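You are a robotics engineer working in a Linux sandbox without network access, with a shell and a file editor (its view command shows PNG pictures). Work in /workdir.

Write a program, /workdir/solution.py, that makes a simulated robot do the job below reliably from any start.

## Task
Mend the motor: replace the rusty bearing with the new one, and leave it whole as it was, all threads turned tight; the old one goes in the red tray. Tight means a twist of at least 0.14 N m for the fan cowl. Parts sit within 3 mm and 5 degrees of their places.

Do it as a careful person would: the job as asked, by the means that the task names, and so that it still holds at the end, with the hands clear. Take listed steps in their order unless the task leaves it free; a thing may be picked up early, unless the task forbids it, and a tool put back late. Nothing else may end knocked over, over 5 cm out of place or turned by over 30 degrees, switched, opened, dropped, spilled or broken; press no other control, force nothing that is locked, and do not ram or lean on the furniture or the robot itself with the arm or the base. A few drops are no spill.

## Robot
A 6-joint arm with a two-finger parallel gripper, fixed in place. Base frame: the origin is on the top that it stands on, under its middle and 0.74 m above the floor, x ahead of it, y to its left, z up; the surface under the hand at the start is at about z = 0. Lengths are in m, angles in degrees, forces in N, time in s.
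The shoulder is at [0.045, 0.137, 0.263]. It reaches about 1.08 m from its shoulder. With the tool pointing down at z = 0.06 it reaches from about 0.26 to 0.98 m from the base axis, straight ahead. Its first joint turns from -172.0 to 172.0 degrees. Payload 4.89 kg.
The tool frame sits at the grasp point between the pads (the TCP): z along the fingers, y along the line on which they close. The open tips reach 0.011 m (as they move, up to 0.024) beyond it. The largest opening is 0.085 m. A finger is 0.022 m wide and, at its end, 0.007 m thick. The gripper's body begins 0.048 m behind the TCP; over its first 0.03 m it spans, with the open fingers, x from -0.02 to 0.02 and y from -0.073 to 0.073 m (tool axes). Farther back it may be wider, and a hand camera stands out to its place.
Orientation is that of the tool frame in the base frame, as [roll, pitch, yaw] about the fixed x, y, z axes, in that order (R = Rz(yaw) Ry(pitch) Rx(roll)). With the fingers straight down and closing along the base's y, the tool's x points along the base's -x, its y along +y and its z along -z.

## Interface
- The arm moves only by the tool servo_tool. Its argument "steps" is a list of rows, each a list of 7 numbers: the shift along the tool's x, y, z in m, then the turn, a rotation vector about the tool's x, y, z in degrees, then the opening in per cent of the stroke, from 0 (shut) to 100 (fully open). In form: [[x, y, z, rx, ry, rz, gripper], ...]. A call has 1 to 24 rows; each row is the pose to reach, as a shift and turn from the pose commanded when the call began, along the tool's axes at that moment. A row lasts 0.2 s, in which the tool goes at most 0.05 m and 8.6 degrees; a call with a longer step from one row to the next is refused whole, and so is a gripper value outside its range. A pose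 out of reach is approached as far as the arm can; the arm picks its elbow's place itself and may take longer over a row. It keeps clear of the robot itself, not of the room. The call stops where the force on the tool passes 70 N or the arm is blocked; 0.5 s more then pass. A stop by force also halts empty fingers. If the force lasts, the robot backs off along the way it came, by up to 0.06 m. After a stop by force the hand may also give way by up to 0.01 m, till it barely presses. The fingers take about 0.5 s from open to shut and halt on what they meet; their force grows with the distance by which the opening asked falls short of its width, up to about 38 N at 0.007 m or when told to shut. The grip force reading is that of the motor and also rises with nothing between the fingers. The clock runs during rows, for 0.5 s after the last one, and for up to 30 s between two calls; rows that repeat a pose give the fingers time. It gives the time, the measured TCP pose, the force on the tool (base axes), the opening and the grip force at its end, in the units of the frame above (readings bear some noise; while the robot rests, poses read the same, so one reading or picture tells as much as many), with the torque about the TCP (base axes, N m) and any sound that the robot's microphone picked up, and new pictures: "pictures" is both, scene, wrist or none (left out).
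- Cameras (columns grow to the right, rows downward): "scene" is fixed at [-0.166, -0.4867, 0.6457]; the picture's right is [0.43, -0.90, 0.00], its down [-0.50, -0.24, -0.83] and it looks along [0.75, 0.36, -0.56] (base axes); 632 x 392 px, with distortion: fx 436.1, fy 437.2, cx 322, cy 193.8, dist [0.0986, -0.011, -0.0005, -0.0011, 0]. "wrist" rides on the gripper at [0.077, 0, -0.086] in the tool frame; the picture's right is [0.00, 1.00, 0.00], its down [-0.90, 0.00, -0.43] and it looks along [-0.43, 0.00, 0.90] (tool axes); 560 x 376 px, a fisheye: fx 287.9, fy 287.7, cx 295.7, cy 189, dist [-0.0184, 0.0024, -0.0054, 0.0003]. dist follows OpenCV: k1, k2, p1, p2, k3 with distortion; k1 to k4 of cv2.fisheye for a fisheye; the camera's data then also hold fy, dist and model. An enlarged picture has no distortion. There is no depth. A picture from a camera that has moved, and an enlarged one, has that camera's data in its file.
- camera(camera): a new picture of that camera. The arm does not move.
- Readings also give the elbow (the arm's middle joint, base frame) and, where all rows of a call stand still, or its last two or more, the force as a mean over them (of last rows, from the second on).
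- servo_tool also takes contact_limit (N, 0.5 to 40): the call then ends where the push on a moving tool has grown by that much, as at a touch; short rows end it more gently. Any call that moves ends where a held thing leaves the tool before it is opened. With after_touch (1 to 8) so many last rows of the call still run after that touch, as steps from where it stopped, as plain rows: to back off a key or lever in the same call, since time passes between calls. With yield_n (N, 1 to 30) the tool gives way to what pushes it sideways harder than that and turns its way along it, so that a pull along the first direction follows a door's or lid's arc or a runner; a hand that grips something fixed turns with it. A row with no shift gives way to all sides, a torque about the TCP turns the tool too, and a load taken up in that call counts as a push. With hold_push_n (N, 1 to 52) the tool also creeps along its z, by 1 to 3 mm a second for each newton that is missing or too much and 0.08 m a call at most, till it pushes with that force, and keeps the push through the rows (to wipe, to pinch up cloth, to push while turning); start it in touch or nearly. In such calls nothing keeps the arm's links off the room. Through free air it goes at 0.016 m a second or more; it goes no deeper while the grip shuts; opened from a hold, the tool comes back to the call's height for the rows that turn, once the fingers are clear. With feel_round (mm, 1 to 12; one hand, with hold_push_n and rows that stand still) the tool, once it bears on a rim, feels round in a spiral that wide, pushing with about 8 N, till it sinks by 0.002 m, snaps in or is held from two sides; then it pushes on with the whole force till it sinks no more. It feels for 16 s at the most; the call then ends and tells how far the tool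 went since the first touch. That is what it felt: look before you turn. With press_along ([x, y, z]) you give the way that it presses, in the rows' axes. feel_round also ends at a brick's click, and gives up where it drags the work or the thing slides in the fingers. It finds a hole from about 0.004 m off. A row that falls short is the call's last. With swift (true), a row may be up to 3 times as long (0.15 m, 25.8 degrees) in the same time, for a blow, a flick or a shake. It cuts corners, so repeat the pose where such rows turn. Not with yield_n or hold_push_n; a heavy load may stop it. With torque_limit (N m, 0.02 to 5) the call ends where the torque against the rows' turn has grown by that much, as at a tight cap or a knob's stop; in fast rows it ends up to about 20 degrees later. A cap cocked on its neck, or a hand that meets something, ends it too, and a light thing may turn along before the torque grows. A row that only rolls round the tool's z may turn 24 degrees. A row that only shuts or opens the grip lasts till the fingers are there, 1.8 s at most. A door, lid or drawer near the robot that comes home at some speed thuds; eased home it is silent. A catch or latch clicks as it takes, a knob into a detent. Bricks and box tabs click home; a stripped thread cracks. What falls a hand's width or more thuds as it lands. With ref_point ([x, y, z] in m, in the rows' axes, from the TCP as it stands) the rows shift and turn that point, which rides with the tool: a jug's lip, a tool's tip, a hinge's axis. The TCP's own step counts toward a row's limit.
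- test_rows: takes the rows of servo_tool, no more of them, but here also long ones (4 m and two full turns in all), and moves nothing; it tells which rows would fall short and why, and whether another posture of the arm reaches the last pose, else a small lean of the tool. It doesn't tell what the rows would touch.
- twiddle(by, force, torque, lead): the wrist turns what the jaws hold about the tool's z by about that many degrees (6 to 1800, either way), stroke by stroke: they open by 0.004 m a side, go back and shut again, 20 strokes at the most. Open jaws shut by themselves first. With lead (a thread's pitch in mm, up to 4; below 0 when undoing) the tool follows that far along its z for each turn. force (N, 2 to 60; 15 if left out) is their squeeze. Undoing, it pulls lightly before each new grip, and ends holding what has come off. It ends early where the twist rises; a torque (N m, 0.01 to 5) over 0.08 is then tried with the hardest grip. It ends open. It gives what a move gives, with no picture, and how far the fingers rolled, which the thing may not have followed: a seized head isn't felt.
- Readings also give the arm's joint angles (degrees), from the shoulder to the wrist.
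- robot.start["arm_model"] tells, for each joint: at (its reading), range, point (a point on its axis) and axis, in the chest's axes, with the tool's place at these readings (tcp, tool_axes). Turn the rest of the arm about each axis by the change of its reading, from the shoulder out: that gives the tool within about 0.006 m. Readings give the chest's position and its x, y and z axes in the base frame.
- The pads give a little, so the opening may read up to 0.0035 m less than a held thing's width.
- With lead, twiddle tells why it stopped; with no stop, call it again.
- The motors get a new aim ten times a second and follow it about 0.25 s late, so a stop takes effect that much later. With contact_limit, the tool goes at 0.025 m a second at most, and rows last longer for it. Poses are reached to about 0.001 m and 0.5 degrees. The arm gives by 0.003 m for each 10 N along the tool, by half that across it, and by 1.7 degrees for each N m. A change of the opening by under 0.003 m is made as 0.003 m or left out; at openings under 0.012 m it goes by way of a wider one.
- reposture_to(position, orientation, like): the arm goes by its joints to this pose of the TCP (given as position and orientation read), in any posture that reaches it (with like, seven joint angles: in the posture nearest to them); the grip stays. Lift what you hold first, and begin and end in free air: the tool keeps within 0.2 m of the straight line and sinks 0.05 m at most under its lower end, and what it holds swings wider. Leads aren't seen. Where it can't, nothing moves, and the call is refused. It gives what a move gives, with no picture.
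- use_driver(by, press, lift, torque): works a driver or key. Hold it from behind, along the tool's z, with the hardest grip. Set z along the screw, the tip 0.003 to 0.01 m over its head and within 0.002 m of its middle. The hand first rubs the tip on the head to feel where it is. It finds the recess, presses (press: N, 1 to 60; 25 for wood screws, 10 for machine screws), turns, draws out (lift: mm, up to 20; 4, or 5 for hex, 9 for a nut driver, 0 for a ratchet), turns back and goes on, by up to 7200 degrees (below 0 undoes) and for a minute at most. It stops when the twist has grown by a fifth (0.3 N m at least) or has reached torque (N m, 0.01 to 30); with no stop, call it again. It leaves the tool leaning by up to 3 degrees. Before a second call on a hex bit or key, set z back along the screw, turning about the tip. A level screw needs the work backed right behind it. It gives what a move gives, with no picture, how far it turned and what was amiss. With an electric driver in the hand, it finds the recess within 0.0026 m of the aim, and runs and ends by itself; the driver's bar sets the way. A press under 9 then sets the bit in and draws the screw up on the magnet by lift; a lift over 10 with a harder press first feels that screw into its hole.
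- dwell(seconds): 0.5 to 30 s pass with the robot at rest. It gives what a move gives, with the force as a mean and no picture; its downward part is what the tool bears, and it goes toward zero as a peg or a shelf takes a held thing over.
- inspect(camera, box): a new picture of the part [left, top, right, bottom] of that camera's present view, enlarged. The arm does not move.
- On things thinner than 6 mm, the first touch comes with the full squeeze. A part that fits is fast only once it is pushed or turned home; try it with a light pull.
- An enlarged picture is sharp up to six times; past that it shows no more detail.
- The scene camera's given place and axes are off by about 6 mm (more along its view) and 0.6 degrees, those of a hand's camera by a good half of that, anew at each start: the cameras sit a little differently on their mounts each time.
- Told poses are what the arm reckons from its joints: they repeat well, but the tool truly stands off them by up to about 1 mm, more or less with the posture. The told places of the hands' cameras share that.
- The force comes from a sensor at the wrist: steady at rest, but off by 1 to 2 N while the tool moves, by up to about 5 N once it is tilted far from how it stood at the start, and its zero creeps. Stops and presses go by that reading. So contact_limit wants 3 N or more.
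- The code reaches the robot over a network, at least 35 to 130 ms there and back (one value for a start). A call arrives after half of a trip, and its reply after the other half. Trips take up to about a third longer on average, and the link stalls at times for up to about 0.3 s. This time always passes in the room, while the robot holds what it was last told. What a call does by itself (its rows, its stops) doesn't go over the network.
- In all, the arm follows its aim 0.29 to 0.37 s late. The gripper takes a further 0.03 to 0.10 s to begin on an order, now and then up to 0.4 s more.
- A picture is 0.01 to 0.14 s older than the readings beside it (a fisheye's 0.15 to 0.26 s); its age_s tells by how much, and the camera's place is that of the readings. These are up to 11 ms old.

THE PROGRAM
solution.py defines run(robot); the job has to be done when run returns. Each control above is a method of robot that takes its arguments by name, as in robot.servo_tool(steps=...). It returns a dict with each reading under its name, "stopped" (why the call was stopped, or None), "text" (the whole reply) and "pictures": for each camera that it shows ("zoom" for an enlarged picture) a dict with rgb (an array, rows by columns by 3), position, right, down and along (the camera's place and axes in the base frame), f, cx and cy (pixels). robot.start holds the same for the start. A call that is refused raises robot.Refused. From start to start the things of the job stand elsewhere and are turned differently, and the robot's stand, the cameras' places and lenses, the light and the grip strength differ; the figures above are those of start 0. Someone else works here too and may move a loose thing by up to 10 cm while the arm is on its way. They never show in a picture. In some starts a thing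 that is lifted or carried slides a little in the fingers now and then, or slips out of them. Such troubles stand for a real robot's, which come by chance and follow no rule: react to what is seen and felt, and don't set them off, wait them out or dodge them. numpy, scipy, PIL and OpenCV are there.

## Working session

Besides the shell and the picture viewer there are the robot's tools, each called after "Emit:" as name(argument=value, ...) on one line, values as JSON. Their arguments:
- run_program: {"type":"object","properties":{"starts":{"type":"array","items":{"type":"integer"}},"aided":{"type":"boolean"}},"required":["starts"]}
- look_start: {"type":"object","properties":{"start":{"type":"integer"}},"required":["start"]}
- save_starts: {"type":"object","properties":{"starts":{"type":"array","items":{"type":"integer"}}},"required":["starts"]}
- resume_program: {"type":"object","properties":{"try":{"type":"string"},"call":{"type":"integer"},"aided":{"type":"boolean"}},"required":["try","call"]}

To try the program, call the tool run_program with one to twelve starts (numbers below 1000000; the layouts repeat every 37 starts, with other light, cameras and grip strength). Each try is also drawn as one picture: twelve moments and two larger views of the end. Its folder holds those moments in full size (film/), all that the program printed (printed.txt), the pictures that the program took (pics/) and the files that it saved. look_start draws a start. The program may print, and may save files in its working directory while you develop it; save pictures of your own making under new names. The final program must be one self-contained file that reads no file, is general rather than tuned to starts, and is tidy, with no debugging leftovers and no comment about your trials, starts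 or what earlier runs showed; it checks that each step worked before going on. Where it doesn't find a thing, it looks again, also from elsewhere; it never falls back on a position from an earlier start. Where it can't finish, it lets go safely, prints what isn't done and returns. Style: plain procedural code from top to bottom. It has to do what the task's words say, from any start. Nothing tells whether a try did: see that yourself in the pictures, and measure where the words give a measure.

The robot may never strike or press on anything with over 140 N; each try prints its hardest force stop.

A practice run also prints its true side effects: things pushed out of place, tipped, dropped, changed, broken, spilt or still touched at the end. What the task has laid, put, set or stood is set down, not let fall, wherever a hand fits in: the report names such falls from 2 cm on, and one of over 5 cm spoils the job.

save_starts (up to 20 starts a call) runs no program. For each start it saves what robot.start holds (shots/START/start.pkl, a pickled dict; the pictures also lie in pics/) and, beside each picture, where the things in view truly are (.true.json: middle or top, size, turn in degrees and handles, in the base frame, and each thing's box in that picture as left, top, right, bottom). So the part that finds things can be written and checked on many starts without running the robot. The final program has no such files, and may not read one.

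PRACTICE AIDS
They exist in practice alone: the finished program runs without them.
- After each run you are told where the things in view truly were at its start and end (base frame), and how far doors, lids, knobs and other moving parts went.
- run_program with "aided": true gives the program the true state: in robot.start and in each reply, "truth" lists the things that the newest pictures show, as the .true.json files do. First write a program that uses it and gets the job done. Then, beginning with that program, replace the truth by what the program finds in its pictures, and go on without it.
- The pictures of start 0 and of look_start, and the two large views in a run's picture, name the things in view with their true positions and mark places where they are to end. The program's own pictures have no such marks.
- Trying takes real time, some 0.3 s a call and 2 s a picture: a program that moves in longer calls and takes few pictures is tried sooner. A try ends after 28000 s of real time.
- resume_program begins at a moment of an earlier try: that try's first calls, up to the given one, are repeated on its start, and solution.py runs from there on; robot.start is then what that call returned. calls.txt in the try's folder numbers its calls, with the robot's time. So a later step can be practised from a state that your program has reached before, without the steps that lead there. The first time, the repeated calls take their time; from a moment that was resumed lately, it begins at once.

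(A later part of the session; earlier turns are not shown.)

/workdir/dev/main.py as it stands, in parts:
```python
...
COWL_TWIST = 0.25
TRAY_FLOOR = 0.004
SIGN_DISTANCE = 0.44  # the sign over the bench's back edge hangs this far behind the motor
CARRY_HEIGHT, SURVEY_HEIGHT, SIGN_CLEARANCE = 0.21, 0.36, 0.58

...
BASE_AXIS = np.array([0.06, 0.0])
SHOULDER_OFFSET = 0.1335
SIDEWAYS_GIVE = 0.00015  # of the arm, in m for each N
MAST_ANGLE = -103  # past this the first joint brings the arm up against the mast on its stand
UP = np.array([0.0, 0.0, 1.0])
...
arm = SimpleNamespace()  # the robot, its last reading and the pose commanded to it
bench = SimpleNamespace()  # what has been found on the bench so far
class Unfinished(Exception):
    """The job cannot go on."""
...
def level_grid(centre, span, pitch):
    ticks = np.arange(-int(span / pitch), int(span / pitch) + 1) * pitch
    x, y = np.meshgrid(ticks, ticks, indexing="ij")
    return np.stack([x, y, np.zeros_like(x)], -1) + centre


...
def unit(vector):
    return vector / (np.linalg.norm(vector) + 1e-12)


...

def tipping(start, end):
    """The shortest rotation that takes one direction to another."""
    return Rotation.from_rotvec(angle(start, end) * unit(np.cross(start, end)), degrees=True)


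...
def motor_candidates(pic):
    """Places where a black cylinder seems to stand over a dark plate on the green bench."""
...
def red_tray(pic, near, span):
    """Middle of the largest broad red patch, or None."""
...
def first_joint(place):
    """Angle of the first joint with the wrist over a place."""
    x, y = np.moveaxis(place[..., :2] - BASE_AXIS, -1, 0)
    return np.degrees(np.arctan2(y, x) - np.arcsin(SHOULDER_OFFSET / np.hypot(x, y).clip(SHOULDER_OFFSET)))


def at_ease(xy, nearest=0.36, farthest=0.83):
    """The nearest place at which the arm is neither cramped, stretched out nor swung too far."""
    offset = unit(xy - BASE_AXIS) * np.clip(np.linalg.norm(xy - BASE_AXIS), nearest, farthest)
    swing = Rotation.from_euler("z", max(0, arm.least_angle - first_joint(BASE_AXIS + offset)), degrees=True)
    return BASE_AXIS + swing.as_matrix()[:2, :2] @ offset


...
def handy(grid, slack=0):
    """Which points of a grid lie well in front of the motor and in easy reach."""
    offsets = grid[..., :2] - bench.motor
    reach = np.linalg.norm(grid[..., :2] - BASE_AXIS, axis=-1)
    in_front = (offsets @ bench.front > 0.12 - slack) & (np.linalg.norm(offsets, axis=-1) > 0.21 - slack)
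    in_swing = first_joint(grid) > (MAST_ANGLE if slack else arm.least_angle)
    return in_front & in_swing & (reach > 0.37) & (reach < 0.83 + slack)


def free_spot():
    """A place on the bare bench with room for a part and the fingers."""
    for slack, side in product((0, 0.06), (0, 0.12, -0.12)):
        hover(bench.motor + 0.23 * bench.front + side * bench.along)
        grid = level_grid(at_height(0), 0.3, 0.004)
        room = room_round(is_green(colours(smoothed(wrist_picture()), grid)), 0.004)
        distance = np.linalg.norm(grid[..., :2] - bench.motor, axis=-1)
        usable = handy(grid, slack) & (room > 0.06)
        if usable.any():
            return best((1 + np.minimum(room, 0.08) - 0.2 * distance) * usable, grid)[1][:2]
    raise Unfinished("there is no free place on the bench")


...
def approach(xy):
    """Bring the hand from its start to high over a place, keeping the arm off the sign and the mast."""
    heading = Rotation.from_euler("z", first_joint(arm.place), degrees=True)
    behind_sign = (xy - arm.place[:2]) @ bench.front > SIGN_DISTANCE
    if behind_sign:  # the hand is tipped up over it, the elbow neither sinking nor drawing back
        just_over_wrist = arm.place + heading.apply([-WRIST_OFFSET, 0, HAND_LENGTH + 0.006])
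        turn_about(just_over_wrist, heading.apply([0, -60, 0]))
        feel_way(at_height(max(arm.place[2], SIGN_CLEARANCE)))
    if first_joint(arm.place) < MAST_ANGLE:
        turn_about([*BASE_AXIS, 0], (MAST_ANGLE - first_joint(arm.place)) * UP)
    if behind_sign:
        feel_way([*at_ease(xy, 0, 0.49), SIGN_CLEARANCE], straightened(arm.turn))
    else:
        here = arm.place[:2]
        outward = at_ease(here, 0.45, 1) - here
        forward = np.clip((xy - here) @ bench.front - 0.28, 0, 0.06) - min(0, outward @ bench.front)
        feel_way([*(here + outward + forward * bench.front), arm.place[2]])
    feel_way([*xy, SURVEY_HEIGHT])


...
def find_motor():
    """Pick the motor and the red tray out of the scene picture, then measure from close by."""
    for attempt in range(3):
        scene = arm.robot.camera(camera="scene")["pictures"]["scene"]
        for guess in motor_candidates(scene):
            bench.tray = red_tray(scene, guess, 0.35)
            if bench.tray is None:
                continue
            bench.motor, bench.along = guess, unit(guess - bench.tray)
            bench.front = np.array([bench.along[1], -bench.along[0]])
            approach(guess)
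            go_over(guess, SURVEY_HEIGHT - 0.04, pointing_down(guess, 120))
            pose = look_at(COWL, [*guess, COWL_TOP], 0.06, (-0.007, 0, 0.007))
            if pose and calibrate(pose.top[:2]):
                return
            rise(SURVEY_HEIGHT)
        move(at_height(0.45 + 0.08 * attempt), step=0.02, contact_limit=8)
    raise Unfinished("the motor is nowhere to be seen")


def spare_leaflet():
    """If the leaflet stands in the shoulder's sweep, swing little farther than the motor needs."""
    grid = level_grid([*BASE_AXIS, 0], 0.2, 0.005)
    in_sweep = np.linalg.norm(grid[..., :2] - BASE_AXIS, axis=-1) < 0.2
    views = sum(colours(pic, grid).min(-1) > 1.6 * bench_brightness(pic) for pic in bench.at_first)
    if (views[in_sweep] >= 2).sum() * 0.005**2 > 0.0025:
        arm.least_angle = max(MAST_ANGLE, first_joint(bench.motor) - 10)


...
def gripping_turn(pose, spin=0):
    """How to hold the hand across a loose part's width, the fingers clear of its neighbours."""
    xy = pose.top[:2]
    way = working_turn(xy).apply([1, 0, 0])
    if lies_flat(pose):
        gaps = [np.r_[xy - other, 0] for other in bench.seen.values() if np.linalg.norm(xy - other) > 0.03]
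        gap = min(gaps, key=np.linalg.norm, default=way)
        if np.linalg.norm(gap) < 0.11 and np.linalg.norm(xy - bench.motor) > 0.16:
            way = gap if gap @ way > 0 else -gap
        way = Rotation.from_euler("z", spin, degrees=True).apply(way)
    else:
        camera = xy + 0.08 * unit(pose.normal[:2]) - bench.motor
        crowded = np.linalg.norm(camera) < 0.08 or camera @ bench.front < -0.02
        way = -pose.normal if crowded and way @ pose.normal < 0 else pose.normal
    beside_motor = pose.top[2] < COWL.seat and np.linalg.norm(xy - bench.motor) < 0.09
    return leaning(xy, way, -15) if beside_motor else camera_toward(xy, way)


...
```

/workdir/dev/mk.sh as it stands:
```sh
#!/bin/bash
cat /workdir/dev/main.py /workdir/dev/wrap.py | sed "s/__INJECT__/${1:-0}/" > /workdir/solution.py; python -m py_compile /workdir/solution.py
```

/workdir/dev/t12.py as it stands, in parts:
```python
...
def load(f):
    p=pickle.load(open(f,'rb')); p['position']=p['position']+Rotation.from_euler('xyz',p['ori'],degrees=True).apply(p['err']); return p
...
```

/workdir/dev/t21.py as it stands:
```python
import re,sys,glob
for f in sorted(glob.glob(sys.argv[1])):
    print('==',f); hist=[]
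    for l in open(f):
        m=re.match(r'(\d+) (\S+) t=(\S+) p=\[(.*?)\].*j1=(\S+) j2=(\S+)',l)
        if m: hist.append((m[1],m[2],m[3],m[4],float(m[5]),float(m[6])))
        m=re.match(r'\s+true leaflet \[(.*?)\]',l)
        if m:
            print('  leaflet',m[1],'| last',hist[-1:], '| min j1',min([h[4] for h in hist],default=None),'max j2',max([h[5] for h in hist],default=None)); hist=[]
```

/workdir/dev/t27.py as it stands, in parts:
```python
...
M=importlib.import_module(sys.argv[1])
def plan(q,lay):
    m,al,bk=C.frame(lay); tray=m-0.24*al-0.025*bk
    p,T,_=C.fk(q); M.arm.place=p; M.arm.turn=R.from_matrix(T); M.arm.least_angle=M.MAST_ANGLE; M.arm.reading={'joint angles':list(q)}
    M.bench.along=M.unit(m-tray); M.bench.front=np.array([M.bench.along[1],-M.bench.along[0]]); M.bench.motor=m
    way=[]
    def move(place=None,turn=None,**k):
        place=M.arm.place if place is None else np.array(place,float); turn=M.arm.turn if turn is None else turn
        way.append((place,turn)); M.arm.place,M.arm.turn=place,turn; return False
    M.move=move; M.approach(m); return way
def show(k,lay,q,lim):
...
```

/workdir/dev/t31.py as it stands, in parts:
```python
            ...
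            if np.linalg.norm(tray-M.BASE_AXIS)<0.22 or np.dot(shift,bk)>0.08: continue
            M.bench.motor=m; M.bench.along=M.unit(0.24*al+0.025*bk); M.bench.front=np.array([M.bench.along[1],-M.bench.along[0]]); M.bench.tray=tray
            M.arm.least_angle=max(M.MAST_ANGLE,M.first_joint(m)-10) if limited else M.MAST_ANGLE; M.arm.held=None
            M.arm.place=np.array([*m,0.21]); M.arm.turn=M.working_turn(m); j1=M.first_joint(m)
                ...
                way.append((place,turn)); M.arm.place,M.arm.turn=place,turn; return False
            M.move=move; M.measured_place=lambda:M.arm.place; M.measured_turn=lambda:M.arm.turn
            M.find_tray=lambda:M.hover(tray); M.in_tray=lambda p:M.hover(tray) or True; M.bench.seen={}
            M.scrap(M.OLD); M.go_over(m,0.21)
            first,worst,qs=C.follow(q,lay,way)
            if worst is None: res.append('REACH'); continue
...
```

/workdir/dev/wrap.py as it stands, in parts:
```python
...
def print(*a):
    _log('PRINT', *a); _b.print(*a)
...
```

```bash
cd /workdir/dev; cp main.py main_v8.py; python - <<'EOF'
s=open('main.py').read()
def rep(a,b):
    global s
    assert s.count(a)==1,(s.count(a),a)
    s=s.replace(a,b)
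rep('''TRAY_FLOOR = 0.004
''','''TRAY_FLOOR = 0.004
TRAY_SKEW = 7  # of the line from the red tray to the motor, against the bench's edge
''')
rep('''SHOULDER_OFFSET = 0.1335
''','''SHOULDER_OFFSET = 0.1335
SHOULDER_SWEEP = 0.195  # how far the upper arm stands out from the base's axis
''')
rep('''def tipping(start, end):''','''def swung(xy, degrees):
    return Rotation.from_euler("z", degrees, degrees=True).as_matrix()[:2, :2] @ xy


def tipping(start, end):''')
rep('''    swing = Rotation.from_euler("z", max(0, arm.least_angle - first_joint(BASE_AXIS + offset)), degrees=True)
    return BASE_AXIS + swing.as_matrix()[:2, :2] @ offset
''','''    return BASE_AXIS + swung(offset, max(0, arm.least_angle - first_joint(BASE_AXIS + offset)))
''')
rep('''    in_swing = first_joint(grid) > (MAST_ANGLE if slack else arm.least_angle)
''','''    in_swing = first_joint(grid) > max(MAST_ANGLE, arm.least_angle - 150 * slack)
''')
rep('product((0, 0.06), (0, 0.12, -0.12))','product((0, 0.03, 0.06), (0, 0.12, -0.12))')
rep('''    if behind_sign:  # the hand is tipped up''','''    if behind_sign and SIGN_DISTANCE + (BASE_AXIS - xy) @ bench.front < SHOULDER_SWEEP:
        raise Unfinished("the sign hangs too near for the upper arm to pass it")
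    if behind_sign:  # the hand is tipped up''')
rep('''            bench.motor, bench.along = guess, unit(guess - bench.tray)
            bench.front = np.array([bench.along[1], -bench.along[0]])
''','''            bench.motor, bench.along = guess, swung(unit(guess - bench.tray), -TRAY_SKEW)
            bench.front = swung(bench.along, -90)
''')
rep('''    grid = level_grid([*BASE_AXIS, 0], 0.2, 0.005)
    in_sweep = np.linalg.norm(grid[..., :2] - BASE_AXIS, axis=-1) < 0.2
''','''    grid = level_grid([*BASE_AXIS, 0], 0.2, 0.005)
    in_sweep = np.linalg.norm(grid[..., :2] - BASE_AXIS, axis=-1) < 0.2
''')
rep('first_joint(bench.motor) - 10)','first_joint(bench.motor) - 6)')
rep('''        way = Rotation.from_euler("z", spin, degrees=True).apply(way)
''','''        way = swung(way[:2], spin)
''')
open('main.py','w').write(s)
t=open('t27.py').read()
t=t.replace("M.bench.along=M.unit(m-tray);","M.bench.along=M.unit(m-tray) if 'v8' in sys.argv[1] else al;").replace("M.move=move; M.approach(m); return way","M.move=move\n    try: M.approach(m)\n    except M.Unfinished: print('   stops',lay)\n    return way")
open('t27b.py','w').write(t)
t=open('t31.py').read().replace("M.unit(0.24*al+0.025*bk)","al").replace("M.first_joint(m)-10","M.first_joint(m)-6")
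open('t31b.py','w').write(t)
EOF
(python t27b.py main real > o1.txt; python t27b.py main 600 >> o1.txt) & (python t27b.py main_v8 real > o2.txt; python t27b.py main_v8 600 >> o2.txt); wait; echo NEW; cut -c1-190 o1.txt; echo OLD; cut -c1-190 o2.txt | tail -40; python t31b.py | grep " 1 s"
```

```text
NEW
   stops 33
   stops 33
   stops 33
   stops 33
   stops 33
   stops 33
   stops 33
   stops 33
   stops 33
   stops 33
   stops 33
   stops 33
   stops 33
79 lay 24 yaw -45.0 p [0.84 0.17 0.36] b 0.78 j [ 2. 44.] ['sign: 0.003 -> -0.003 upper leg 12']
144 lay 31 yaw 0.0 p [0.4  0.29 0.32] b 0.51 j [23. -6.] ['sign: 0.011 -> -0.005 knuckle leg 2']
152 lay 35 yaw 0.0 p [0.66 0.47 0.42] b 0.64 j [28. 39.] ['sign: 0.006 -> 0.004 upper leg 12']
221 lay 15 yaw -180.0 p [-0.22 -0.74  0.35] b 0.46 j [-120.   44.] ['post: 0.037 -> -0.057 w3 leg 15']
270 lay 8 yaw 0.0 p [0.34 0.33 0.37] b 0.55 j [ 32. -10.] ['sign: 0.016 -> -0.004 upper leg 13']
282 lay 31 yaw 0.0 p [0.41 0.28 0.3 ] b 0.50 j [21. -5.] ['sign: 0.003 -> -0.012 w2 leg 11']
349 lay 34 yaw -180.0 p [-0.2  -0.75  0.39] b 0.47 j [-119.   44.] ['post: 0.016 -> -0.057 w3 leg 14']
   stops 33
552 lay 9 yaw 0.0 p [0.5  0.36 0.3 ] b 0.53 j [26. 12.] ['sign: 0.004 -> -0.003 w2 leg 12']
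   stops 33
591 lay 18 yaw -45.0 p [0.84 0.15 0.4 ] b 0.76 j [ 1. 44.] ['sign: 0.004 -> -0.001 upper leg 11']
9 of 600
OLD
33 lay 33 yaw 0.0 p [0.32 0.29 0.53] b 0.55 j [ 28. -16.] ['sign: 0.019 -> -0.043 upper leg 13', 'post: 0.027 -> -0.056 elbowU leg 13']
70 lay 33 yaw 0.0 p [0.32 0.29 0.53] b 0.55 j [ 28. -16.] ['sign: 0.019 -> -0.043 upper leg 13', 'post: 0.027 -> -0.056 elbowU leg 13']
107 lay 33 yaw 0.0 p [0.32 0.29 0.53] b 0.55 j [ 28. -16.] ['sign: 0.019 -> -0.043 upper leg 13', 'post: 0.027 -> -0.056 elbowU leg 13']
144 lay 33 yaw 0.0 p [0.32 0.29 0.53] b 0.55 j [ 28. -16.] ['sign: 0.019 -> -0.043 upper leg 14', 'post: 0.027 -> -0.056 elbowU leg 14']
181 lay 33 yaw 0.0 p [0.32 0.29 0.53] b 0.55 j [ 28. -16.] ['sign: 0.019 -> -0.043 upper leg 13', 'post: 0.027 -> -0.056 elbowU leg 13']
218 lay 33 yaw 0.0 p [0.32 0.29 0.53] b 0.55 j [ 28. -16.] ['sign: 0.019 -> -0.043 upper leg 13', 'post: 0.026 -> -0.056 elbowU leg 13']
255 lay 33 yaw 0.0 p [0.32 0.29 0.53] b 0.55 j [ 28. -16.] ['sign: 0.019 -> -0.043 upper leg 13', 'post: 0.027 -> -0.056 elbowU leg 13']
292 lay 33 yaw 0.0 p [0.32 0.29 0.53] b 0.55 j [ 28. -16.] ['sign: 0.019 -> -0.043 upper leg 13', 'post: 0.026 -> -0.056 elbowU leg 13']
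329 lay 33 yaw 0.0 p [0.32 0.29 0.53] b 0.55 j [ 28. -16.] ['sign: 0.019 -> -0.043 upper leg 14', 'post: 0.027 -> -0.057 elbowU leg 14']
366 lay 33 yaw 0.0 p [0.32 0.29 0.53] b 0.55 j [ 28. -16.] ['sign: 0.019 -> -0.043 upper leg 13', 'post: 0.027 -> -0.057 elbowU leg 13']
403 lay 33 yaw 0.0 p [0.32 0.29 0.53] b 0.55 j [ 28. -16.] ['sign: 0.019 -> -0.043 upper leg 13', 'post: 0.027 -> -0.056 elbowU leg 13']
440 lay 33 yaw 0.0 p [0.32 0.29 0.53] b 0.55 j [ 28. -16.] ['sign: 0.019 -> -0.043 upper leg 13', 'post: 0.027 -> -0.056 elbowU leg 13']
16 lay 33 yaw 0.0 p [0.39 0.31 0.39] b 0.58 j [27. -7.] ['sign: 0.007 -> -0.037 upper leg 14', 'post: 0.019 -> -0.039 elbowU leg 14']
79 lay 24 yaw -45.0 p [0.84 0.17 0.36] b 0.78 j [ 2. 44.] ['sign: 0.003 -> -0.003 upper leg 12']
144 lay 31 yaw 0.0 p [0.4  0.29 0.32] b 0.51 j [23. -6.] ['sign: 0.011 -> -0.005 knuckle leg 2']
152 lay 35 yaw 0.0 p [0.66 0.47 0.42] b 0.64 j [28. 39.] ['sign: 0.006 -> 0.004 upper leg 12']
221 lay 15 yaw -180.0 p [-0.22 -0.74  0.35] b 0.46 j [-120.   44.] ['sign: 0.081 -> -0.045 w3 leg 4', 'post: 0.037 -> -0.059 w2 leg 1']
270 lay 8 yaw 0.0 p [0.34 0.33 0.37] b 0.55 j [ 32. -10.] ['sign: 0.016 -> -0.004 upper leg 13']
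282 lay 31 yaw 0.0 p [0.41 0.28 0.3 ] b 0.50 j [21. -5.] ['sign: 0.003 -> -0.012 w2 leg 11']
349 lay 34 yaw -180.0 p [-0.2  -0.75  0.39] b 0.47 j [-119.   44.] ['sign: 0.062 -> -0.043 hand leg 4', 'post: 0.016 -> -0.053 w2 leg 1']
451 lay 33 yaw 0.0 p [0.33 0.29 0.31] b 0.55 j [ 27. -14.] ['sign: 0.011 -> -0.050 upper leg 13', 'post: 0.020 -> -0.074 elbowU leg 13']
552 lay 9 yaw 0.0 p [0.5  0.36 0.3 ] b 0.53 j [26. 12.] ['sign: 0.004 -> -0.003 w2 leg 12']
572 lay 33 yaw 0.0 p [0.31 0.27 0.31] b 0.53 j [ 25. -18.] ['sign: 0.010 -> -0.054 upper leg 14', 'post: 0.024 -> -0.071 elbowU leg 14']
591 lay 18 yaw -45.0 p [0.84 0.15 0.4 ] b 0.76 j [ 1. 44.] ['sign: 0.004 -> -0.001 upper leg 11']
12 of 600
0 [ 0.55 -0.16] 1 s0.082 m0.15 mo0.054 j-40 | s0.099 m0.15 mo0.041 j-40 | s0.081 m0.15 mo0.054 j-40 | s0.077 m0.14 mo0.054 j-48 | s0.081 m0.14 mo0.054 j-51 | s0.093 m0.15 mo0.054 j-46 | s0.106 m0.15 mo0.054 j-40
1 [ 0.55 -0.22] 1 s0.037 m0.15 mo0.054 j-44 | s0.067 m0.15 mo0.044 j-44 | s0.038 m0.15 mo0.054 j-44 | s0.036 m0.15 mo0.054 j-44 | s0.035 m0.14 mo0.054 j-54 | s0.037 m0.14 mo0.054 j-57 | s0.066 m0.14 mo0.054 j-51 | s0.074 m0.15 mo0.050 j-44
2 [ 0.55 -0.12] 1 s0.127 m0.15 mo0.054 j-35 | s0.135 m0.15 mo0.039 j-35 | s0.125 m0.15 mo0.054 j-34 | s0.125 m0.15 mo0.054 j-45 | s0.128 m0.15 mo0.054 j-40 | s0.138 m0.15 mo0.054 j-35
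3 [ 0.45 -0.22] 1 s0.046 m0.14 mo0.054 j-54 | s0.046 m0.14 mo0.038 j-52 | s0.044 m0.14 mo0.053 j-52 | s0.036 m0.11 mo0.054 j-73 | s0.045 m0.11 mo0.054 j-72 | s0.054 m0.13 mo0.054 j-63 | s0.059 m0.14 mo0.029 j-52
5 [ 0.5  -0.22] 1 s0.041 m0.15 mo0.054 j-48 | s0.054 m0.15 mo0.044 j-48 | s0.039 m0.14 mo0.054 j-48 | s0.035 m0.13 mo0.054 j-63 | s0.041 m0.13 mo0.054 j-64 | s0.059 m0.14 mo0.054 j-57 | s0.068 m0.14 mo0.039 j-48
9 [ 0.6  -0.16] 1 s0.080 m0.15 mo0.054 j-37 | s0.111 m0.15 mo0.042 j-37 | s0.093 m0.15 mo0.054 j-38 | s0.078 m0.15 mo0.054 j-37 | s0.079 m0.15 mo0.054 j-40 | s0.080 m0.15 mo0.054 j-45 | s0.103 m0.15 mo0.054 j-41 | s0.113 m0.15 mo0.054 j-37
19 [ 0.6  -0.06] 1 s0.174 m0.14 mo0.054 j-27 | s0.190 m0.14 mo0.039 j-27 | s0.177 m0.14 mo0.054 j-24 | s0.172 m0.14 mo0.054 j-27 | s0.173 m0.14 mo0.054 j-31 | s0.174 m0.14 mo0.054 j-29 | s0.189 m0.14 mo0.054 j-27
22 [ 0.5  -0.16] 1 s0.084 m0.15 mo0.054 j-43 | s0.085 m0.15 mo0.043 j-43 | s0.082 m0.15 mo0.054 j-43 | s0.082 m0.13 mo0.054 j-59 | s0.085 m0.14 mo0.054 j-52 | s0.093 m0.15 mo0.048 j-43
33 [ 0.55 -0.26] 1 s0.005 m0.15 mo0.054 j-48 | s0.035 m0.14 mo0.047 j-48 | s0.008 m0.14 mo0.054 j-48 | s-0.007 m0.14 mo0.054 j-48 | s-0.006 m0.14 mo0.054 j-58 | s0.015 m0.13 mo0.054 j-61 | s0.037 m0.14 mo0.054 j-55 | s0.042 m0.15 mo0.044 j-48
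```

Emit:
save_starts(starts=[3705,3742,3779,3816,3853,3890,3927,3964,4001,4038,4075,4112,4149,4186,4223,4260,4297,4334,4371,4408])

```text
shots/3705: start.pkl, pics/000_scene.true.json, pics/000_wrist.true.json
shots/3742: start.pkl, pics/000_scene.true.json, pics/000_wrist.true.json
shots/3779: start.pkl, pics/000_scene.true.json, pics/000_wrist.true.json
shots/3816: start.pkl, pics/000_scene.true.json, pics/000_wrist.true.json
shots/3853: start.pkl, pics/000_scene.true.json, pics/000_wrist.true.json
shots/3890: start.pkl, pics/000_scene.true.json, pics/000_wrist.true.json
shots/3927: start.pkl, pics/000_scene.true.json, pics/000_wrist.true.json
shots/3964: start.pkl, pics/000_scene.true.json, pics/000_wrist.true.json
shots/4001: start.pkl, pics/000_scene.true.json, pics/000_wrist.true.json
shots/4038: start.pkl, pics/000_scene.true.json, pics/000_wrist.true.json
shots/4075: start.pkl, pics/000_scene.true.json, pics/000_wrist.true.json
shots/4112: start.pkl, pics/000_scene.true.json, pics/000_wrist.true.json
shots/4149: start.pkl, pics/000_scene.true.json, pics/000_wrist.true.json
shots/4186: start.pkl, pics/000_scene.true.json, pics/000_wrist.true.json
shots/4223: start.pkl, pics/000_scene.true.json, pics/000_wrist.true.json
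shots/4260: start.pkl, pics/000_scene.true.json, pics/000_wrist.true.json
shots/4297: start.pkl, pics/000_scene.true.json, pics/000_wrist.true.json
shots/4334: start.pkl, pics/000_scene.true.json, pics/000_wrist.true.json
shots/4371: start.pkl, pics/000_scene.true.json, pics/000_wrist.true.json
shots/4408: start.pkl, pics/000_scene.true.json, pics/000_wrist.true.json
```

```bash
cd /workdir/dev; cat > t34.py <<'EOF'
import pickle,glob,numpy as np, main as M
out={}
for d in sorted(glob.glob('/workdir/shots/*'),key=lambda d:int(d.split('/')[-1])):
    k=int(d.split('/')[-1]); lay=k%37
    if lay not in (5,33,27): continue
    s=pickle.load(open(d+'/start.pkl','rb'))
    sc=s['pictures']['scene']; g=M.motor_candidates(sc)[0]; tr=M.red_tray(sc,g,0.35)
    front=M.swung(M.unit(g-tr),-97)
    b=(g-np.array(s['position'][:2]))@front
    out.setdefault(lay,[]).append((round(float((M.BASE_AXIS-g)@front+0.44),3),round(float(b),2)))
for l,v in out.items(): print(l,sorted(v))
EOF
python t34.py
```

```text
5 [(0.211, 0.67), (0.215, 0.67), (0.219, 0.67), (0.22, 0.66), (0.222, 0.66), (0.223, 0.67), (0.224, 0.2), (0.224, 0.26), (0.225, 0.17), (0.225, 0.67), (0.227, 0.67), (0.227, 0.67), (0.228, 0.67), (0.229, 0.35), (0.229, 0.66), (0.234, 0.65), (0.234, 0.65), (0.235, 0.26), (0.236, 0.09), (0.237, 0.66), (0.238, 0.66), (0.241, 0.66), (0.241, 0.66), (0.26, 0.65)]
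27 [(0.198, -0.11), (0.208, 0.21), (0.208, 0.51), (0.215, -0.03), (0.217, -0.18), (0.219, 0.2), (0.22, -0.13), (0.221, 0.05), (0.223, -0.29), (0.223, -0.15), (0.224, 0.3), (0.226, -0.09), (0.227, -0.2), (0.231, 0.22), (0.233, -0.22), (0.233, -0.02), (0.233, 0.27), (0.236, -0.22), (0.237, -0.15), (0.238, -0.03), (0.238, 0.2), (0.239, 0.2), (0.24, -0.17), (0.24, 0.39), (0.241, -0.37), (0.247, -0.2), (0.25, -0.38), (0.25, -0.19), (0.251, -0.2), (0.258, -0.03), (0.26, -0.23)]
33 [(0.167, 0.55), (0.17, 0.55), (0.173, 0.54), (0.173, 0.56), (0.174, 0.55), (0.183, 0.54), (0.183, 0.55), (0.184, 0.54), (0.185, 0.54), (0.187, 0.54), (0.196, 0.55), (0.202, 0.53)]
```

```bash
cd /workdir/dev; python - <<'EOF'
s=open('main.py').read()
def rep(a,b):
    global s
    assert s.count(a)==1,(s.count(a),a)
    s=s.replace(a,b)
rep('SHOULDER_SWEEP = 0.195','SHOULDER_SWEEP = 0.2')
rep('''    grid = level_grid([*BASE_AXIS, 0], 0.2, 0.005)
    in_sweep = np.linalg.norm(grid[..., :2] - BASE_AXIS, axis=-1) < 0.2
''','''    grid = level_grid([*BASE_AXIS, 0], SHOULDER_SWEEP, 0.005)
    in_sweep = np.linalg.norm(grid[..., :2] - BASE_AXIS, axis=-1) < SHOULDER_SWEEP
''')
open('main.py','w').write(s)
EOF
diff main_v8.py main.py; ./mk.sh
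```

```text
34a35
> TRAY_SKEW = 7  # of the line from the red tray to the motor, against the bench's edge
43a45
> SHOULDER_SWEEP = 0.2  # how far the upper arm stands out from the base's axis
133a136,139
> def swung(xy, degrees):
>     return Rotation.from_euler("z", degrees, degrees=True).as_matrix()[:2, :2] @ xy
> 
> 
332,333c338
<     swing = Rotation.from_euler("z", max(0, arm.least_angle - first_joint(BASE_AXIS + offset)), degrees=True)
<     return BASE_AXIS + swing.as_matrix()[:2, :2] @ offset
---
>     return BASE_AXIS + swung(offset, max(0, arm.least_angle - first_joint(BASE_AXIS + offset)))
616c621
<     in_swing = first_joint(grid) > (MAST_ANGLE if slack else arm.least_angle)
---
>     in_swing = first_joint(grid) > max(MAST_ANGLE, arm.least_angle - 150 * slack)
622c627
<     for slack, side in product((0, 0.06), (0, 0.12, -0.12)):
---
>     for slack, side in product((0, 0.03, 0.06), (0, 0.12, -0.12)):
678a684,685
>     if behind_sign and SIGN_DISTANCE + (BASE_AXIS - xy) @ bench.front < SHOULDER_SWEEP:
>         raise Unfinished("the sign hangs too near for the upper arm to pass it")
722,723c729,730
<             bench.motor, bench.along = guess, unit(guess - bench.tray)
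<             bench.front = np.array([bench.along[1], -bench.along[0]])
---
>             bench.motor, bench.along = guess, swung(unit(guess - bench.tray), -TRAY_SKEW)
>             bench.front = swung(bench.along, -90)
736,737c743,744
<     grid = level_grid([*BASE_AXIS, 0], 0.2, 0.005)
<     in_sweep = np.linalg.norm(grid[..., :2] - BASE_AXIS, axis=-1) < 0.2
---
>     grid = level_grid([*BASE_AXIS, 0], SHOULDER_SWEEP, 0.005)
>     in_sweep = np.linalg.norm(grid[..., :2] - BASE_AXIS, axis=-1) < SHOULDER_SWEEP
740c747
<         arm.least_angle = max(MAST_ANGLE, first_joint(bench.motor) - 10)
---
>         arm.least_angle = max(MAST_ANGLE, first_joint(bench.motor) - 6)
754c761
<         way = Rotation.from_euler("z", spin, degrees=True).apply(way)
---
>         way = swung(way[:2], spin)
```

Emit:
run_program(starts=[190,3705,59,114,151,156,69,72,60,27,70,124], aided=true)

```text
start 190: the program ran to its end; ended at 705 s after 295 calls; force stops 0; side effects: none; picture: runs/073_start190/film.png
truly, at the start (base frame, m): new bearing middle [0.725, -0.275, 0.009], turned 36.0 degrees; motor fan middle [0.5, -0.215, 0.129], turned 0.0 degrees; fan cowl middle [0.5, -0.215, 0.116], turned 0.0 degrees; red tray top [0.26, -0.24, 0.004], turned 0.0 degrees
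truly, at the end (base frame, m): motor fan middle [0.5, -0.215, 0.129], turned 0.0 degrees; fan cowl middle [0.5, -0.215, 0.116], turned 4.0 degrees; rusty bearing middle [0.239, -0.252, 0.009], turned -57.0 degrees; red tray top [0.26, -0.24, 0.004], turned 0.0 degrees; leaflet middle [0.46, 0.038, 0.133], turned -4.0 degrees; red tray middle [0.26, -0.24, 0.015], turned 0.0 degrees; white spares tray middle [0.725, -0.275, 0.007], turned 36.0 degrees
The motor is mended and the rusty bearing lies in the red tray.

start 3705: the program ran to its end; ended at 720 s after 294 calls; force stops 0; side effects: none; picture: runs/073_start3705/film.png
truly, at the start (base frame, m): new bearing middle [0.725, -0.275, 0.009], turned 36.0 degrees; motor fan middle [0.5, -0.215, 0.129], turned 0.0 degrees; fan cowl middle [0.5, -0.215, 0.116], turned 0.0 degrees; red tray top [0.26, -0.24, 0.004], turned 0.0 degrees
truly, at the end (base frame, m): motor fan middle [0.5, -0.215, 0.129], turned 0.0 degrees; fan cowl middle [0.5, -0.215, 0.116], turned -2.0 degrees; rusty bearing middle [0.245, -0.246, 0.009], turned -57.0 degrees; red tray top [0.26, -0.24, 0.004], turned 0.0 degrees; leaflet middle [0.457, 0.041, 0.133], turned -4.0 degrees; red tray middle [0.26, -0.24, 0.015], turned 0.0 degrees; white spares tray middle [0.725, -0.275, 0.007], turned 36.0 degrees
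The motor is mended and the rusty bearing lies in the red tray.

start 59: the program ran to its end; ended at 639 s after 273 calls; force stops 0; side effects: none; picture: runs/073_start59/film.png
truly, at the start (base frame, m): new bearing middle [0.748, -0.168, 0.009], turned -36.0 degrees; motor fan middle [0.5, -0.165, 0.129], turned 0.0 degrees; fan cowl middle [0.5, -0.165, 0.116], turned 0.0 degrees; red tray top [0.26, -0.19, 0.004], turned 0.0 degrees; leaflet middle [0.413, 0.059, 0.133], turned -2.0 degrees; white spares tray middle [0.748, -0.168, 0.007], turned -36.0 degrees
truly, at the end (base frame, m): motor fan middle [0.5, -0.165, 0.129], turned 1.0 degrees; fan cowl middle [0.5, -0.165, 0.116], turned 3.0 degrees; rusty bearing middle [0.243, -0.197, 0.009], turned -66.0 degrees; red tray top [0.26, -0.19, 0.004], turned 0.0 degrees; leaflet middle [0.457, 0.052, 0.133], turned -3.0 degrees; red tray middle [0.26, -0.19, 0.015], turned 0.0 degrees; white spares tray middle [0.748, -0.168, 0.007], turned -36.0 degrees
The motor is mended and the rusty bearing lies in the red tray.

start 114: the program ran to its end; ended at 677 s after 282 calls; force stops 0; side effects: none; picture: runs/073_start114/film.png
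truly, at the start (base frame, m): new bearing middle [0.564, -0.345, 0.009], turned -28.0 degrees; motor fan middle [0.45, -0.215, 0.129], turned 0.0 degrees; fan cowl middle [0.45, -0.215, 0.116], turned 0.0 degrees; red tray top [0.21, -0.24, 0.004], turned 0.0 degrees; leaflet middle [0.409, 0.007, 0.133], turned 4.0 degrees
truly, at the end (base frame, m): motor fan middle [0.45, -0.215, 0.129], turned 0.0 degrees; fan cowl middle [0.45, -0.215, 0.116], turned 2.0 degrees; rusty bearing middle [0.193, -0.243, 0.009], turned -71.0 degrees; red tray top [0.21, -0.24, 0.004], turned 0.0 degrees; leaflet middle [0.418, -0.025, 0.133], turned 12.0 degrees; white spares tray middle [0.564, -0.345, 0.007], turned -28.0 degrees; red tray middle [0.21, -0.24, 0.015], turned 0.0 degrees
The motor is mended and the rusty bearing lies in the red tray.

start 151: the program ran to its end; ended at 648 s after 279 calls; force stops 0; side effects: none; picture: runs/073_start151/film.png
truly, at the start (base frame, m): new bearing middle [0.564, -0.345, 0.009], turned -28.0 degrees; motor fan middle [0.45, -0.215, 0.129], turned 0.0 degrees; fan cowl middle [0.45, -0.215, 0.116], turned 0.0 degrees; red tray top [0.21, -0.24, 0.004], turned 0.0 degrees; leaflet middle [0.409, 0.007, 0.133], turned 4.0 degrees
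truly, at the end (base frame, m): motor fan middle [0.45, -0.215, 0.129], turned 0.0 degrees; fan cowl middle [0.45, -0.215, 0.116], turned -1.0 degrees; rusty bearing middle [0.195, -0.244, 0.009], turned -71.0 degrees; red tray top [0.21, -0.24, 0.004], turned 0.0 degrees; leaflet middle [0.418, -0.025, 0.133], turned 12.0 degrees; white spares tray middle [0.564, -0.345, 0.007], turned -28.0 degrees; red tray middle [0.21, -0.24, 0.015], turned 0.0 degrees
The motor is mended and the rusty bearing lies in the red tray.

start 156: the program ran to its end; ended at 637 s after 277 calls; force stops 0; side effects: none; picture: runs/073_start156/film.png
truly, at the start (base frame, m): new bearing middle [0.616, -0.207, 0.009], turned -9.0 degrees; motor fan middle [0.45, -0.215, 0.129], turned 0.0 degrees; fan cowl middle [0.45, -0.215, 0.116], turned 0.0 degrees; red tray top [0.21, -0.24, 0.004], turned 0.0 degrees; leaflet middle [0.465, 0.039, 0.133], turned -3.0 degrees; white spares tray middle [0.616, -0.207, 0.007], turned -9.0 degrees; red tray middle [0.21, -0.24, 0.015], turned 0.0 degrees
truly, at the end (base frame, m): motor fan middle [0.45, -0.215, 0.129], turned -6.0 degrees; fan cowl middle [0.45, -0.215, 0.116], turned 3.0 degrees; rusty bearing middle [0.192, -0.244, 0.009], turned -73.0 degrees; red tray top [0.21, -0.24, 0.004], turned 0.0 degrees; leaflet middle [0.465, 0.039, 0.133], turned -3.0 degrees; white spares tray middle [0.616, -0.207, 0.007], turned -9.0 degrees; red tray middle [0.21, -0.24, 0.015], turned 0.0 degrees
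The motor is mended and the rusty bearing lies in the red tray.

start 69: the program ran to its end; ended at 697 s after 285 calls; force stops 0; side effects: none; picture: runs/073_start69/film.png
truly, at the start (base frame, m): new bearing middle [0.706, -0.247, 0.009], turned -4.0 degrees; motor fan middle [0.55, -0.215, 0.129], turned 0.0 degrees; fan cowl middle [0.55, -0.215, 0.116], turned 0.0 degrees; red tray top [0.31, -0.24, 0.004], turned 0.0 degrees; leaflet middle [0.424, 0.043, 0.133], turned -6.0 degrees; white spares tray middle [0.706, -0.247, 0.007], turned -4.0 degrees
truly, at the end (base frame, m): motor fan middle [0.55, -0.215, 0.129], turned 3.0 degrees; fan cowl middle [0.55, -0.215, 0.116], turned -1.0 degrees; rusty bearing middle [0.299, -0.236, 0.009], turned -55.0 degrees; red tray top [0.31, -0.24, 0.004], turned 0.0 degrees; white spares tray middle [0.706, -0.247, 0.007], turned -4.0 degrees; leaflet middle [0.444, 0.045, 0.133], turned -8.0 degrees; red tray middle [0.31, -0.24, 0.015], turned 0.0 degrees
The motor is mended and the rusty bearing lies in the red tray.

start 72: the program ran to its end; ended at 676 s after 298 calls; force stops 0; side effects: none; picture: runs/073_start72/film.png
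truly, at the start (base frame, m): new bearing middle [0.719, -0.262, 0.009], turned -5.0 degrees; motor fan middle [0.5, -0.165, 0.129], turned 0.0 degrees; fan cowl middle [0.5, -0.165, 0.116], turned 0.0 degrees; red tray top [0.26, -0.19, 0.004], turned 0.0 degrees; leaflet middle [0.434, 0.126, 0.133], turned 10.0 degrees
truly, at the end (base frame, m): motor fan middle [0.5, -0.165, 0.129], turned -5.0 degrees; fan cowl middle [0.5, -0.165, 0.116], turned 3.0 degrees; rusty bearing middle [0.244, -0.197, 0.009], turned -68.0 degrees; red tray top [0.26, -0.19, 0.004], turned 0.0 degrees; leaflet middle [0.441, 0.13, 0.133], turned 9.0 degrees; red tray middle [0.26, -0.19, 0.015], turned 0.0 degrees; white spares tray middle [0.719, -0.262, 0.007], turned -5.0 degrees
The motor is mended and the rusty bearing lies in the red tray.

start 60: the program ran to its end; ended at 632 s after 269 calls; force stops 0; side effects: none; picture: runs/073_start60/film.png
truly, at the start (base frame, m): new bearing middle [0.617, -0.118, 0.009], turned 30.0 degrees; motor fan middle [0.45, -0.215, 0.129], turned 0.0 degrees; fan cowl middle [0.45, -0.215, 0.116], turned 0.0 degrees; red tray top [0.21, -0.24, 0.004], turned 0.0 degrees; white spares tray middle [0.617, -0.118, 0.007], turned 30.0 degrees
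truly, at the end (base frame, m): motor fan middle [0.45, -0.215, 0.129], turned 0.0 degrees; fan cowl middle [0.45, -0.215, 0.116], turned -1.0 degrees; rusty bearing middle [0.2, -0.239, 0.009], turned -148.0 degrees; red tray top [0.21, -0.24, 0.004], turned 0.0 degrees; white spares tray middle [0.617, -0.118, 0.007], turned 30.0 degrees; red tray middle [0.21, -0.24, 0.015], turned 0.0 degrees; leaflet middle [0.563, 0.081, 0.133], turned -1.0 degrees
The motor is mended and the rusty bearing lies in the red tray.

start 27: the program ran to its end; ended at 743 s after 313 calls; force stops 0; side effects: none; picture: runs/073_start27/film.png
truly, at the start (base frame, m): new bearing middle [0.3, -0.38, 0.008], turned 113.0 degrees; motor fan middle [0.265, -0.6, 0.129], turned 90.0 degrees; fan cowl middle [0.265, -0.6, 0.116], turned 90.0 degrees; red tray top [0.29, -0.84, 0.004], turned 90.0 degrees; leaflet middle [-0.015, -0.633, 0.133], turned 88.0 degrees
truly, at the end (base frame, m): motor fan middle [0.265, -0.6, 0.129], turned 97.0 degrees; fan cowl middle [0.265, -0.6, 0.116], turned -90.0 degrees; rusty bearing middle [0.289, -0.839, 0.008], turned 90.0 degrees; red tray top [0.29, -0.84, 0.004], turned 90.0 degrees; leaflet middle [-0.015, -0.633, 0.133], turned 88.0 degrees; white spares tray middle [0.3, -0.38, 0.007], turned 113.0 degrees; red tray middle [0.29, -0.84, 0.015], turned 90.0 degrees
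fan: it slipped out of the fingers
The motor is mended and the rusty bearing lies in the red tray.

start 70: the program ran to its end; ended at 4 s after 3 calls; force stops 0; side effects: none; picture: runs/073_start70/film.png
truly, at the start (base frame, m): new bearing middle [0.76, -0.4, 0.008], turned 19.0 degrees; motor fan middle [0.551, -0.263, 0.129], turned 0.0 degrees; fan cowl middle [0.551, -0.263, 0.116], turned 0.0 degrees; red tray top [0.311, -0.288, 0.004], turned 0.0 degrees
truly, at the end (base frame, m): new bearing middle [0.76, -0.4, 0.008], turned 19.0 degrees; motor fan middle [0.551, -0.263, 0.129], turned 0.0 degrees; fan cowl middle [0.551, -0.263, 0.116], turned 0.0 degrees; red tray top [0.311, -0.288, 0.004], turned 0.0 degrees
Stopped: the sign hangs too near for the upper arm to pass it. Not done: park the fan cowl, park the fan, park the end shield, scrap the rusty bearing, refit the new bearing, refit the end shield, refit the fan, refit the fan cowl

start 124: the program ran to its end; ended at 1173 s after 468 calls; force stops 0; side effects: none; picture: runs/073_start124/film.png
truly, at the start (base frame, m): new bearing middle [0.692, -0.305, 0.009], turned 17.0 degrees; motor fan middle [0.5, -0.215, 0.129], turned 0.0 degrees; fan cowl middle [0.5, -0.215, 0.116], turned 0.0 degrees; red tray top [0.26, -0.24, 0.004], turned 0.0 degrees; white spares tray middle [0.692, -0.305, 0.007], turned 17.0 degrees; leaflet middle [0.553, 0.084, 0.133], turned -13.0 degrees
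truly, at the end (base frame, m): motor fan middle [0.5, -0.215, 0.129], turned 97.0 degrees; fan cowl middle [0.5, -0.215, 0.116], turned 1.0 degrees; rusty bearing middle [0.257, -0.236, 0.009], turned -136.0 degrees; red tray top [0.26, -0.24, 0.004], turned 0.0 degrees; white spares tray middle [0.692, -0.305, 0.007], turned 17.0 degrees; leaflet middle [0.553, 0.084, 0.133], turned -13.0 degrees; red tray middle [0.26, -0.24, 0.015], turned 0.0 degrees
fan: it slipped out of the fingers
fan: it had to be stood up first
The motor is mended and the rusty bearing lies in the red tray.
```

```bash
cd /workdir; cp dev/main.py solution.py
```

```text
(no output)
```

```bash
cd /workdir; python dev/t21.py 'runs/073_start190/log.txt' | cut -c1-230; python dev/t21.py 'runs/073_start3705/log.txt' | cut -c1-230; python dev/t21.py 'runs/073_start59/log.txt' | cut -c1-230; python dev/t21.py 'runs/073_start69/log.txt' | cut -c1-230; for k in 190 3705 59; do echo $k; grep  "set_down>lower\|scrap>lower\|free_spot>hover" runs/073_start$k/log.txt | cut -c1-170; done
```

```text
== runs/073_start190/log.txt
  leaflet 0.443, 0.038, 0.133 | last [('18', 'find_motor>approach>feel_way', '71.0', '0.4697, -0.2094, 0.359', -44.1, -5.7)] | min j1 -44.1 max j2 21.1
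  leaflet 0.451, 0.036, 0.133 | last [('55', 'free_spot>hover>go_over', '203.6', '0.5699, -0.3633, 0.2099', -47.9, 24.1)] | min j1 -47.9 max j2 45.3
  leaflet 0.456, 0.037, 0.133 | last [('65', 'take>look_on_motor>go_over', '225.8', '0.5002, -0.2146, 0.2098', -42.0, 7.4)] | min j1 -47.6 max j2 44.4
  leaflet 0.46, 0.038, 0.133 | last [('89', 'take>look_on_motor>go_over', '273.0', '0.5003, -0.2151, 0.21', -42.0, 7.4)] | min j1 -47.9 max j2 58.3
== runs/073_start3705/log.txt
  leaflet 0.438, 0.04, 0.133 | last [('18', 'find_motor>approach>feel_way', '71.2', '0.5206, -0.2247, 0.3587', -41.3, 1.7)] | min j1 -42.1 max j2 21.1
  leaflet 0.442, 0.04, 0.133 | last [('41', 'search_bench>look_around>go_over', '119.8', '0.7248, -0.2739, 0.0716', -33.1, 45.3)] | min j1 -41.9 max j2 45.3
  leaflet 0.45, 0.039, 0.133 | last [('57', 'free_spot>hover>go_over', '209.8', '0.5676, -0.3627, 0.2101', -47.9, 23.9)] | min j1 -47.9 max j2 45.3
  leaflet 0.454, 0.04, 0.133 | last [('67', 'take>look_on_motor>go_over', '231.6', '0.4997, -0.2146, 0.21', -41.9, 7.4)] | min j1 -47.7 max j2 43.8
  leaflet 0.457, 0.041, 0.133 | last [('91', 'take>look_on_motor>go_over', '279.4', '0.4995, -0.2142, 0.2104', -41.9, 7.3)] | min j1 -47.9 max j2 57.6
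== runs/073_start59/log.txt
  leaflet 0.413, 0.059, 0.133 | last [] | min j1 None max j2 None
  leaflet 0.431, 0.051, 0.133 | last [('3', 'find_motor>approach>feel_way', '8.7', '0.4849, -0.1492, 0.3598', -36.7, -7.3)] | min j1 -36.7 max j2 4.6
  leaflet 0.433, 0.051, 0.133 | last [('38', 'take>unscrew', '134.9', '0.5004, -0.1649, 0.1371', -37.3, 13.1)] | min j1 -37.5 max j2 44.2
  leaflet 0.444, 0.049, 0.133 | last [('41', 'free_spot>hover>go_over', '142.4', '0.5706, -0.2931, 0.2096', -43.0, 19.6)] | min j1 -43.0 max j2 19.6
  leaflet 0.449, 0.049, 0.133 | last [('44', 'park>set_down>go_over', '151.2', '0.6262, -0.3333, 0.0699', -42.3, 39.2)] | min j1 -42.3 max j2 39.2
  leaflet 0.452, 0.05, 0.133 | last [('75', 'take>look_on_motor>go_over', '212.7', '0.4997, -0.1645, 0.2097', -37.1, 4.8)] | min j1 -43.1 max j2 54.3
  leaflet 0.457, 0.052, 0.133 | last [('98', 'take>look_on_motor>go_over', '261.9', '0.5001, -0.1647, 0.2097', -37.0, 5.0)] | min j1 -43.0 max j2 62.4
== runs/073_start69/log.txt
  leaflet 0.424, 0.043, 0.133 | last [] | min j1 None max j2 None
  leaflet 0.426, 0.042, 0.133 | last [('3', 'find_motor>approach>feel_way', '7.3', '0.5547, -0.2096, 0.3598', -37.4, 5.1)] | min j1 -37.4 max j2 5.1
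  leaflet 0.428, 0.041, 0.133 | last [('6', 'find_motor>calibrate>go_over', '13.9', '0.5503, -0.2172, 0.3197', -38.3, 6.2)] | min j1 -38.3 max j2 6.5
  leaflet 0.432, 0.041, 0.133 | last [('27', 'search_bench>look_around>go_over', '64.3', '0.7062, -0.2487, 0.0738', -32.2, 42.5)] | min j1 -38.4 max j2 42.5
  leaflet 0.438, 0.041, 0.133 | last [('44', 'free_spot>hover>go_over', '155.8', '0.6157, -0.3532, 0.211', -44.1, 28.0)] | min j1 -44.1 max j2 42.5
  leaflet 0.441, 0.043, 0.133 | last [('55', 'take>look_on_motor>go_over', '178.8', '0.5491, -0.2145, 0.2094', -38.4, 13.0)] | min j1 -44.3 max j2 48.8
  leaflet 0.444, 0.045, 0.133 | last [('80', 'take>look_on_motor>go_over', '233.2', '0.6391, -0.3094, 0.2096', -40.0, 27.7)] | min j1 -44.3 max j2 62.6
190
55 free_spot>hover>go_over t=203.6 p=[0.5699, -0.3633, 0.2099] o=[-179.8, 0.0, -89.6] F=[0.4, 0.4, -0.9] Mz=0.0 w=0.056 j6=-138.3 j1=-47.9 j2=24.1 
59 park>set_down>lower t=216.2 p=[0.6105, -0.4035, 0.0414] o=[-179.8, 0.0, -89.6] F=[0.7, 0.2, 0.3] Mz=0.01 w=0.056 j6=-138.0 j1=-47.6 j2=44.4 stopped in row 17: the forc
79 free_spot>hover>go_over t=248.1 p=[0.5697, -0.363, 0.2098] o=[-179.8, 0.1, -89.6] F=[0.2, 0.5, -0.4] Mz=0.0 w=0.0461 j6=-138.3 j1=-47.9 j2=24.1 
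83 park>set_down>lower t=262.8 p=[0.7306, -0.4307, 0.0231] o=[-179.7, 0.1, -89.6] F=[-0.7, 0.3, 0.4] Mz=0.0 w=0.0461 j6=-132.8 j1=-42.5 j2=58.3 stopped in row 18: the for
103 free_spot>hover>go_over t=297.6 p=[0.5697, -0.3637, 0.2102] o=[-179.7, 0.1, -89.6] F=[-0.7, 0.5, -0.6] Mz=0.0 w=0.0499 j6=-138.3 j1=-48.0 j2=24.0 
107 park>set_down>lower t=312.8 p=[0.8022, -0.3667, 0.0232] o=[-179.8, -0.1, -137.9] F=[-0.1, 0.6, 0.4] Mz=0.0 w=0.0499 j6=-77.6 j1=-35.6 j2=62.3 stopped in row 18: the f
134 scrap>lower t=365.7 p=[0.2558, -0.2412, 0.0334] o=[-180.0, -39.2, -147.1] F=[0.4, 1.5, -1.6] Mz=0.12 w=0.0301 j6=-78.1 j1=-47.8 j2=31.4 
3705
57 free_spot>hover>go_over t=209.8 p=[0.5676, -0.3627, 0.2101] o=[179.9, -0.1, -90.4] F=[-0.4, 0.5, -0.5] Mz=0.01 w=0.0562 j6=-137.6 j1=-47.9 j2=23.9 
61 park>set_down>lower t=221.9 p=[0.6077, -0.4029, 0.0463] o=[179.9, 0.0, -90.3] F=[-0.4, 0.1, 1.0] Mz=0.01 w=0.0562 j6=-137.3 j1=-47.7 j2=43.8 stopped in row 15: the for
81 free_spot>hover>go_over t=254.5 p=[0.5677, -0.3627, 0.21] o=[-180.0, 0.0, -90.3] F=[-0.4, 0.4, 0.1] Mz=0.02 w=0.0461 j6=-137.6 j1=-47.9 j2=23.9 
85 park>set_down>lower t=269.1 p=[0.7241, -0.4306, 0.0238] o=[-180.0, -0.1, -90.3] F=[0.3, -0.2, 1.2] Mz=0.02 w=0.0461 j6=-132.3 j1=-42.7 j2=57.6 the upper arm leant on s
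105 free_spot>hover>go_over t=304.4 p=[0.568, -0.3621, 0.2099] o=[-179.8, -0.1, -90.4] F=[-0.5, 0.5, -0.7] Mz=0.02 w=0.05 j6=-137.6 j1=-47.9 j2=23.8 
109 park>set_down>lower t=319.5 p=[0.8001, -0.3745, 0.0235] o=[-179.7, -0.1, -143.6] F=[-0.5, -0.4, 0.5] Mz=0.03 w=0.05 j6=-72.5 j1=-36.1 j2=62.5 stopped in row 18: the f
137 scrap>lower t=374.8 p=[0.2566, -0.2383, 0.0317] o=[180.0, -38.7, -147.7] F=[-0.7, 0.2, 0.5] Mz=0.07 w=0.0299 j6=-77.3 j1=-47.7 j2=31.3 
59
41 free_spot>hover>go_over t=142.4 p=[0.5706, -0.2931, 0.2096] o=[-179.8, -0.2, -90.5] F=[0.0, 0.5, 0.2] Mz=0.01 w=0.0562 j6=-132.5 j1=-43.0 j2=19.6 
45 park>set_down>lower t=155.3 p=[0.6264, -0.3336, 0.0408] o=[-179.7, -0.2, -90.5] F=[-0.2, -0.1, 0.9] Mz=0.03 w=0.0562 j6=-131.8 j1=-42.3 j2=42.1 stopped in row 17: the 
65 free_spot>hover>go_over t=187.8 p=[0.5705, -0.2932, 0.2098] o=[-179.8, -0.1, -90.6] F=[-0.1, 0.1, 0.3] Mz=0.02 w=0.046 j6=-132.5 j1=-43.1 j2=19.6 
69 park>set_down>lower t=202.5 p=[0.7503, -0.3252, 0.0239] o=[-179.9, 0.0, -90.6] F=[-0.2, 1.0, 1.2] Mz=0.01 w=0.046 j6=-124.8 j1=-35.4 j2=54.3 the upper arm leant on som
88 free_spot>hover>go_over t=235.7 p=[0.5705, -0.2929, 0.2099] o=[-179.8, -0.1, -90.6] F=[0.3, 0.3, 0.0] Mz=0.02 w=0.0499 j6=-132.5 j1=-43.0 j2=19.6 
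92 park>set_down>lower t=251.1 p=[0.7786, -0.4092, 0.0225] o=[179.8, -0.1, -71.5] F=[-0.3, 0.3, 1.1] Mz=0.02 w=0.0499 j6=-147.4 j1=-38.9 j2=62.4 stopped in row 19: the fo
118 scrap>lower t=303.4 p=[0.2566, -0.1895, 0.0317] o=[-179.6, -38.6, -157.5] F=[-0.4, 0.4, -0.5] Mz=0.04 w=0.03 j6=-60.1 j1=-43.1 j2=27.2 
```

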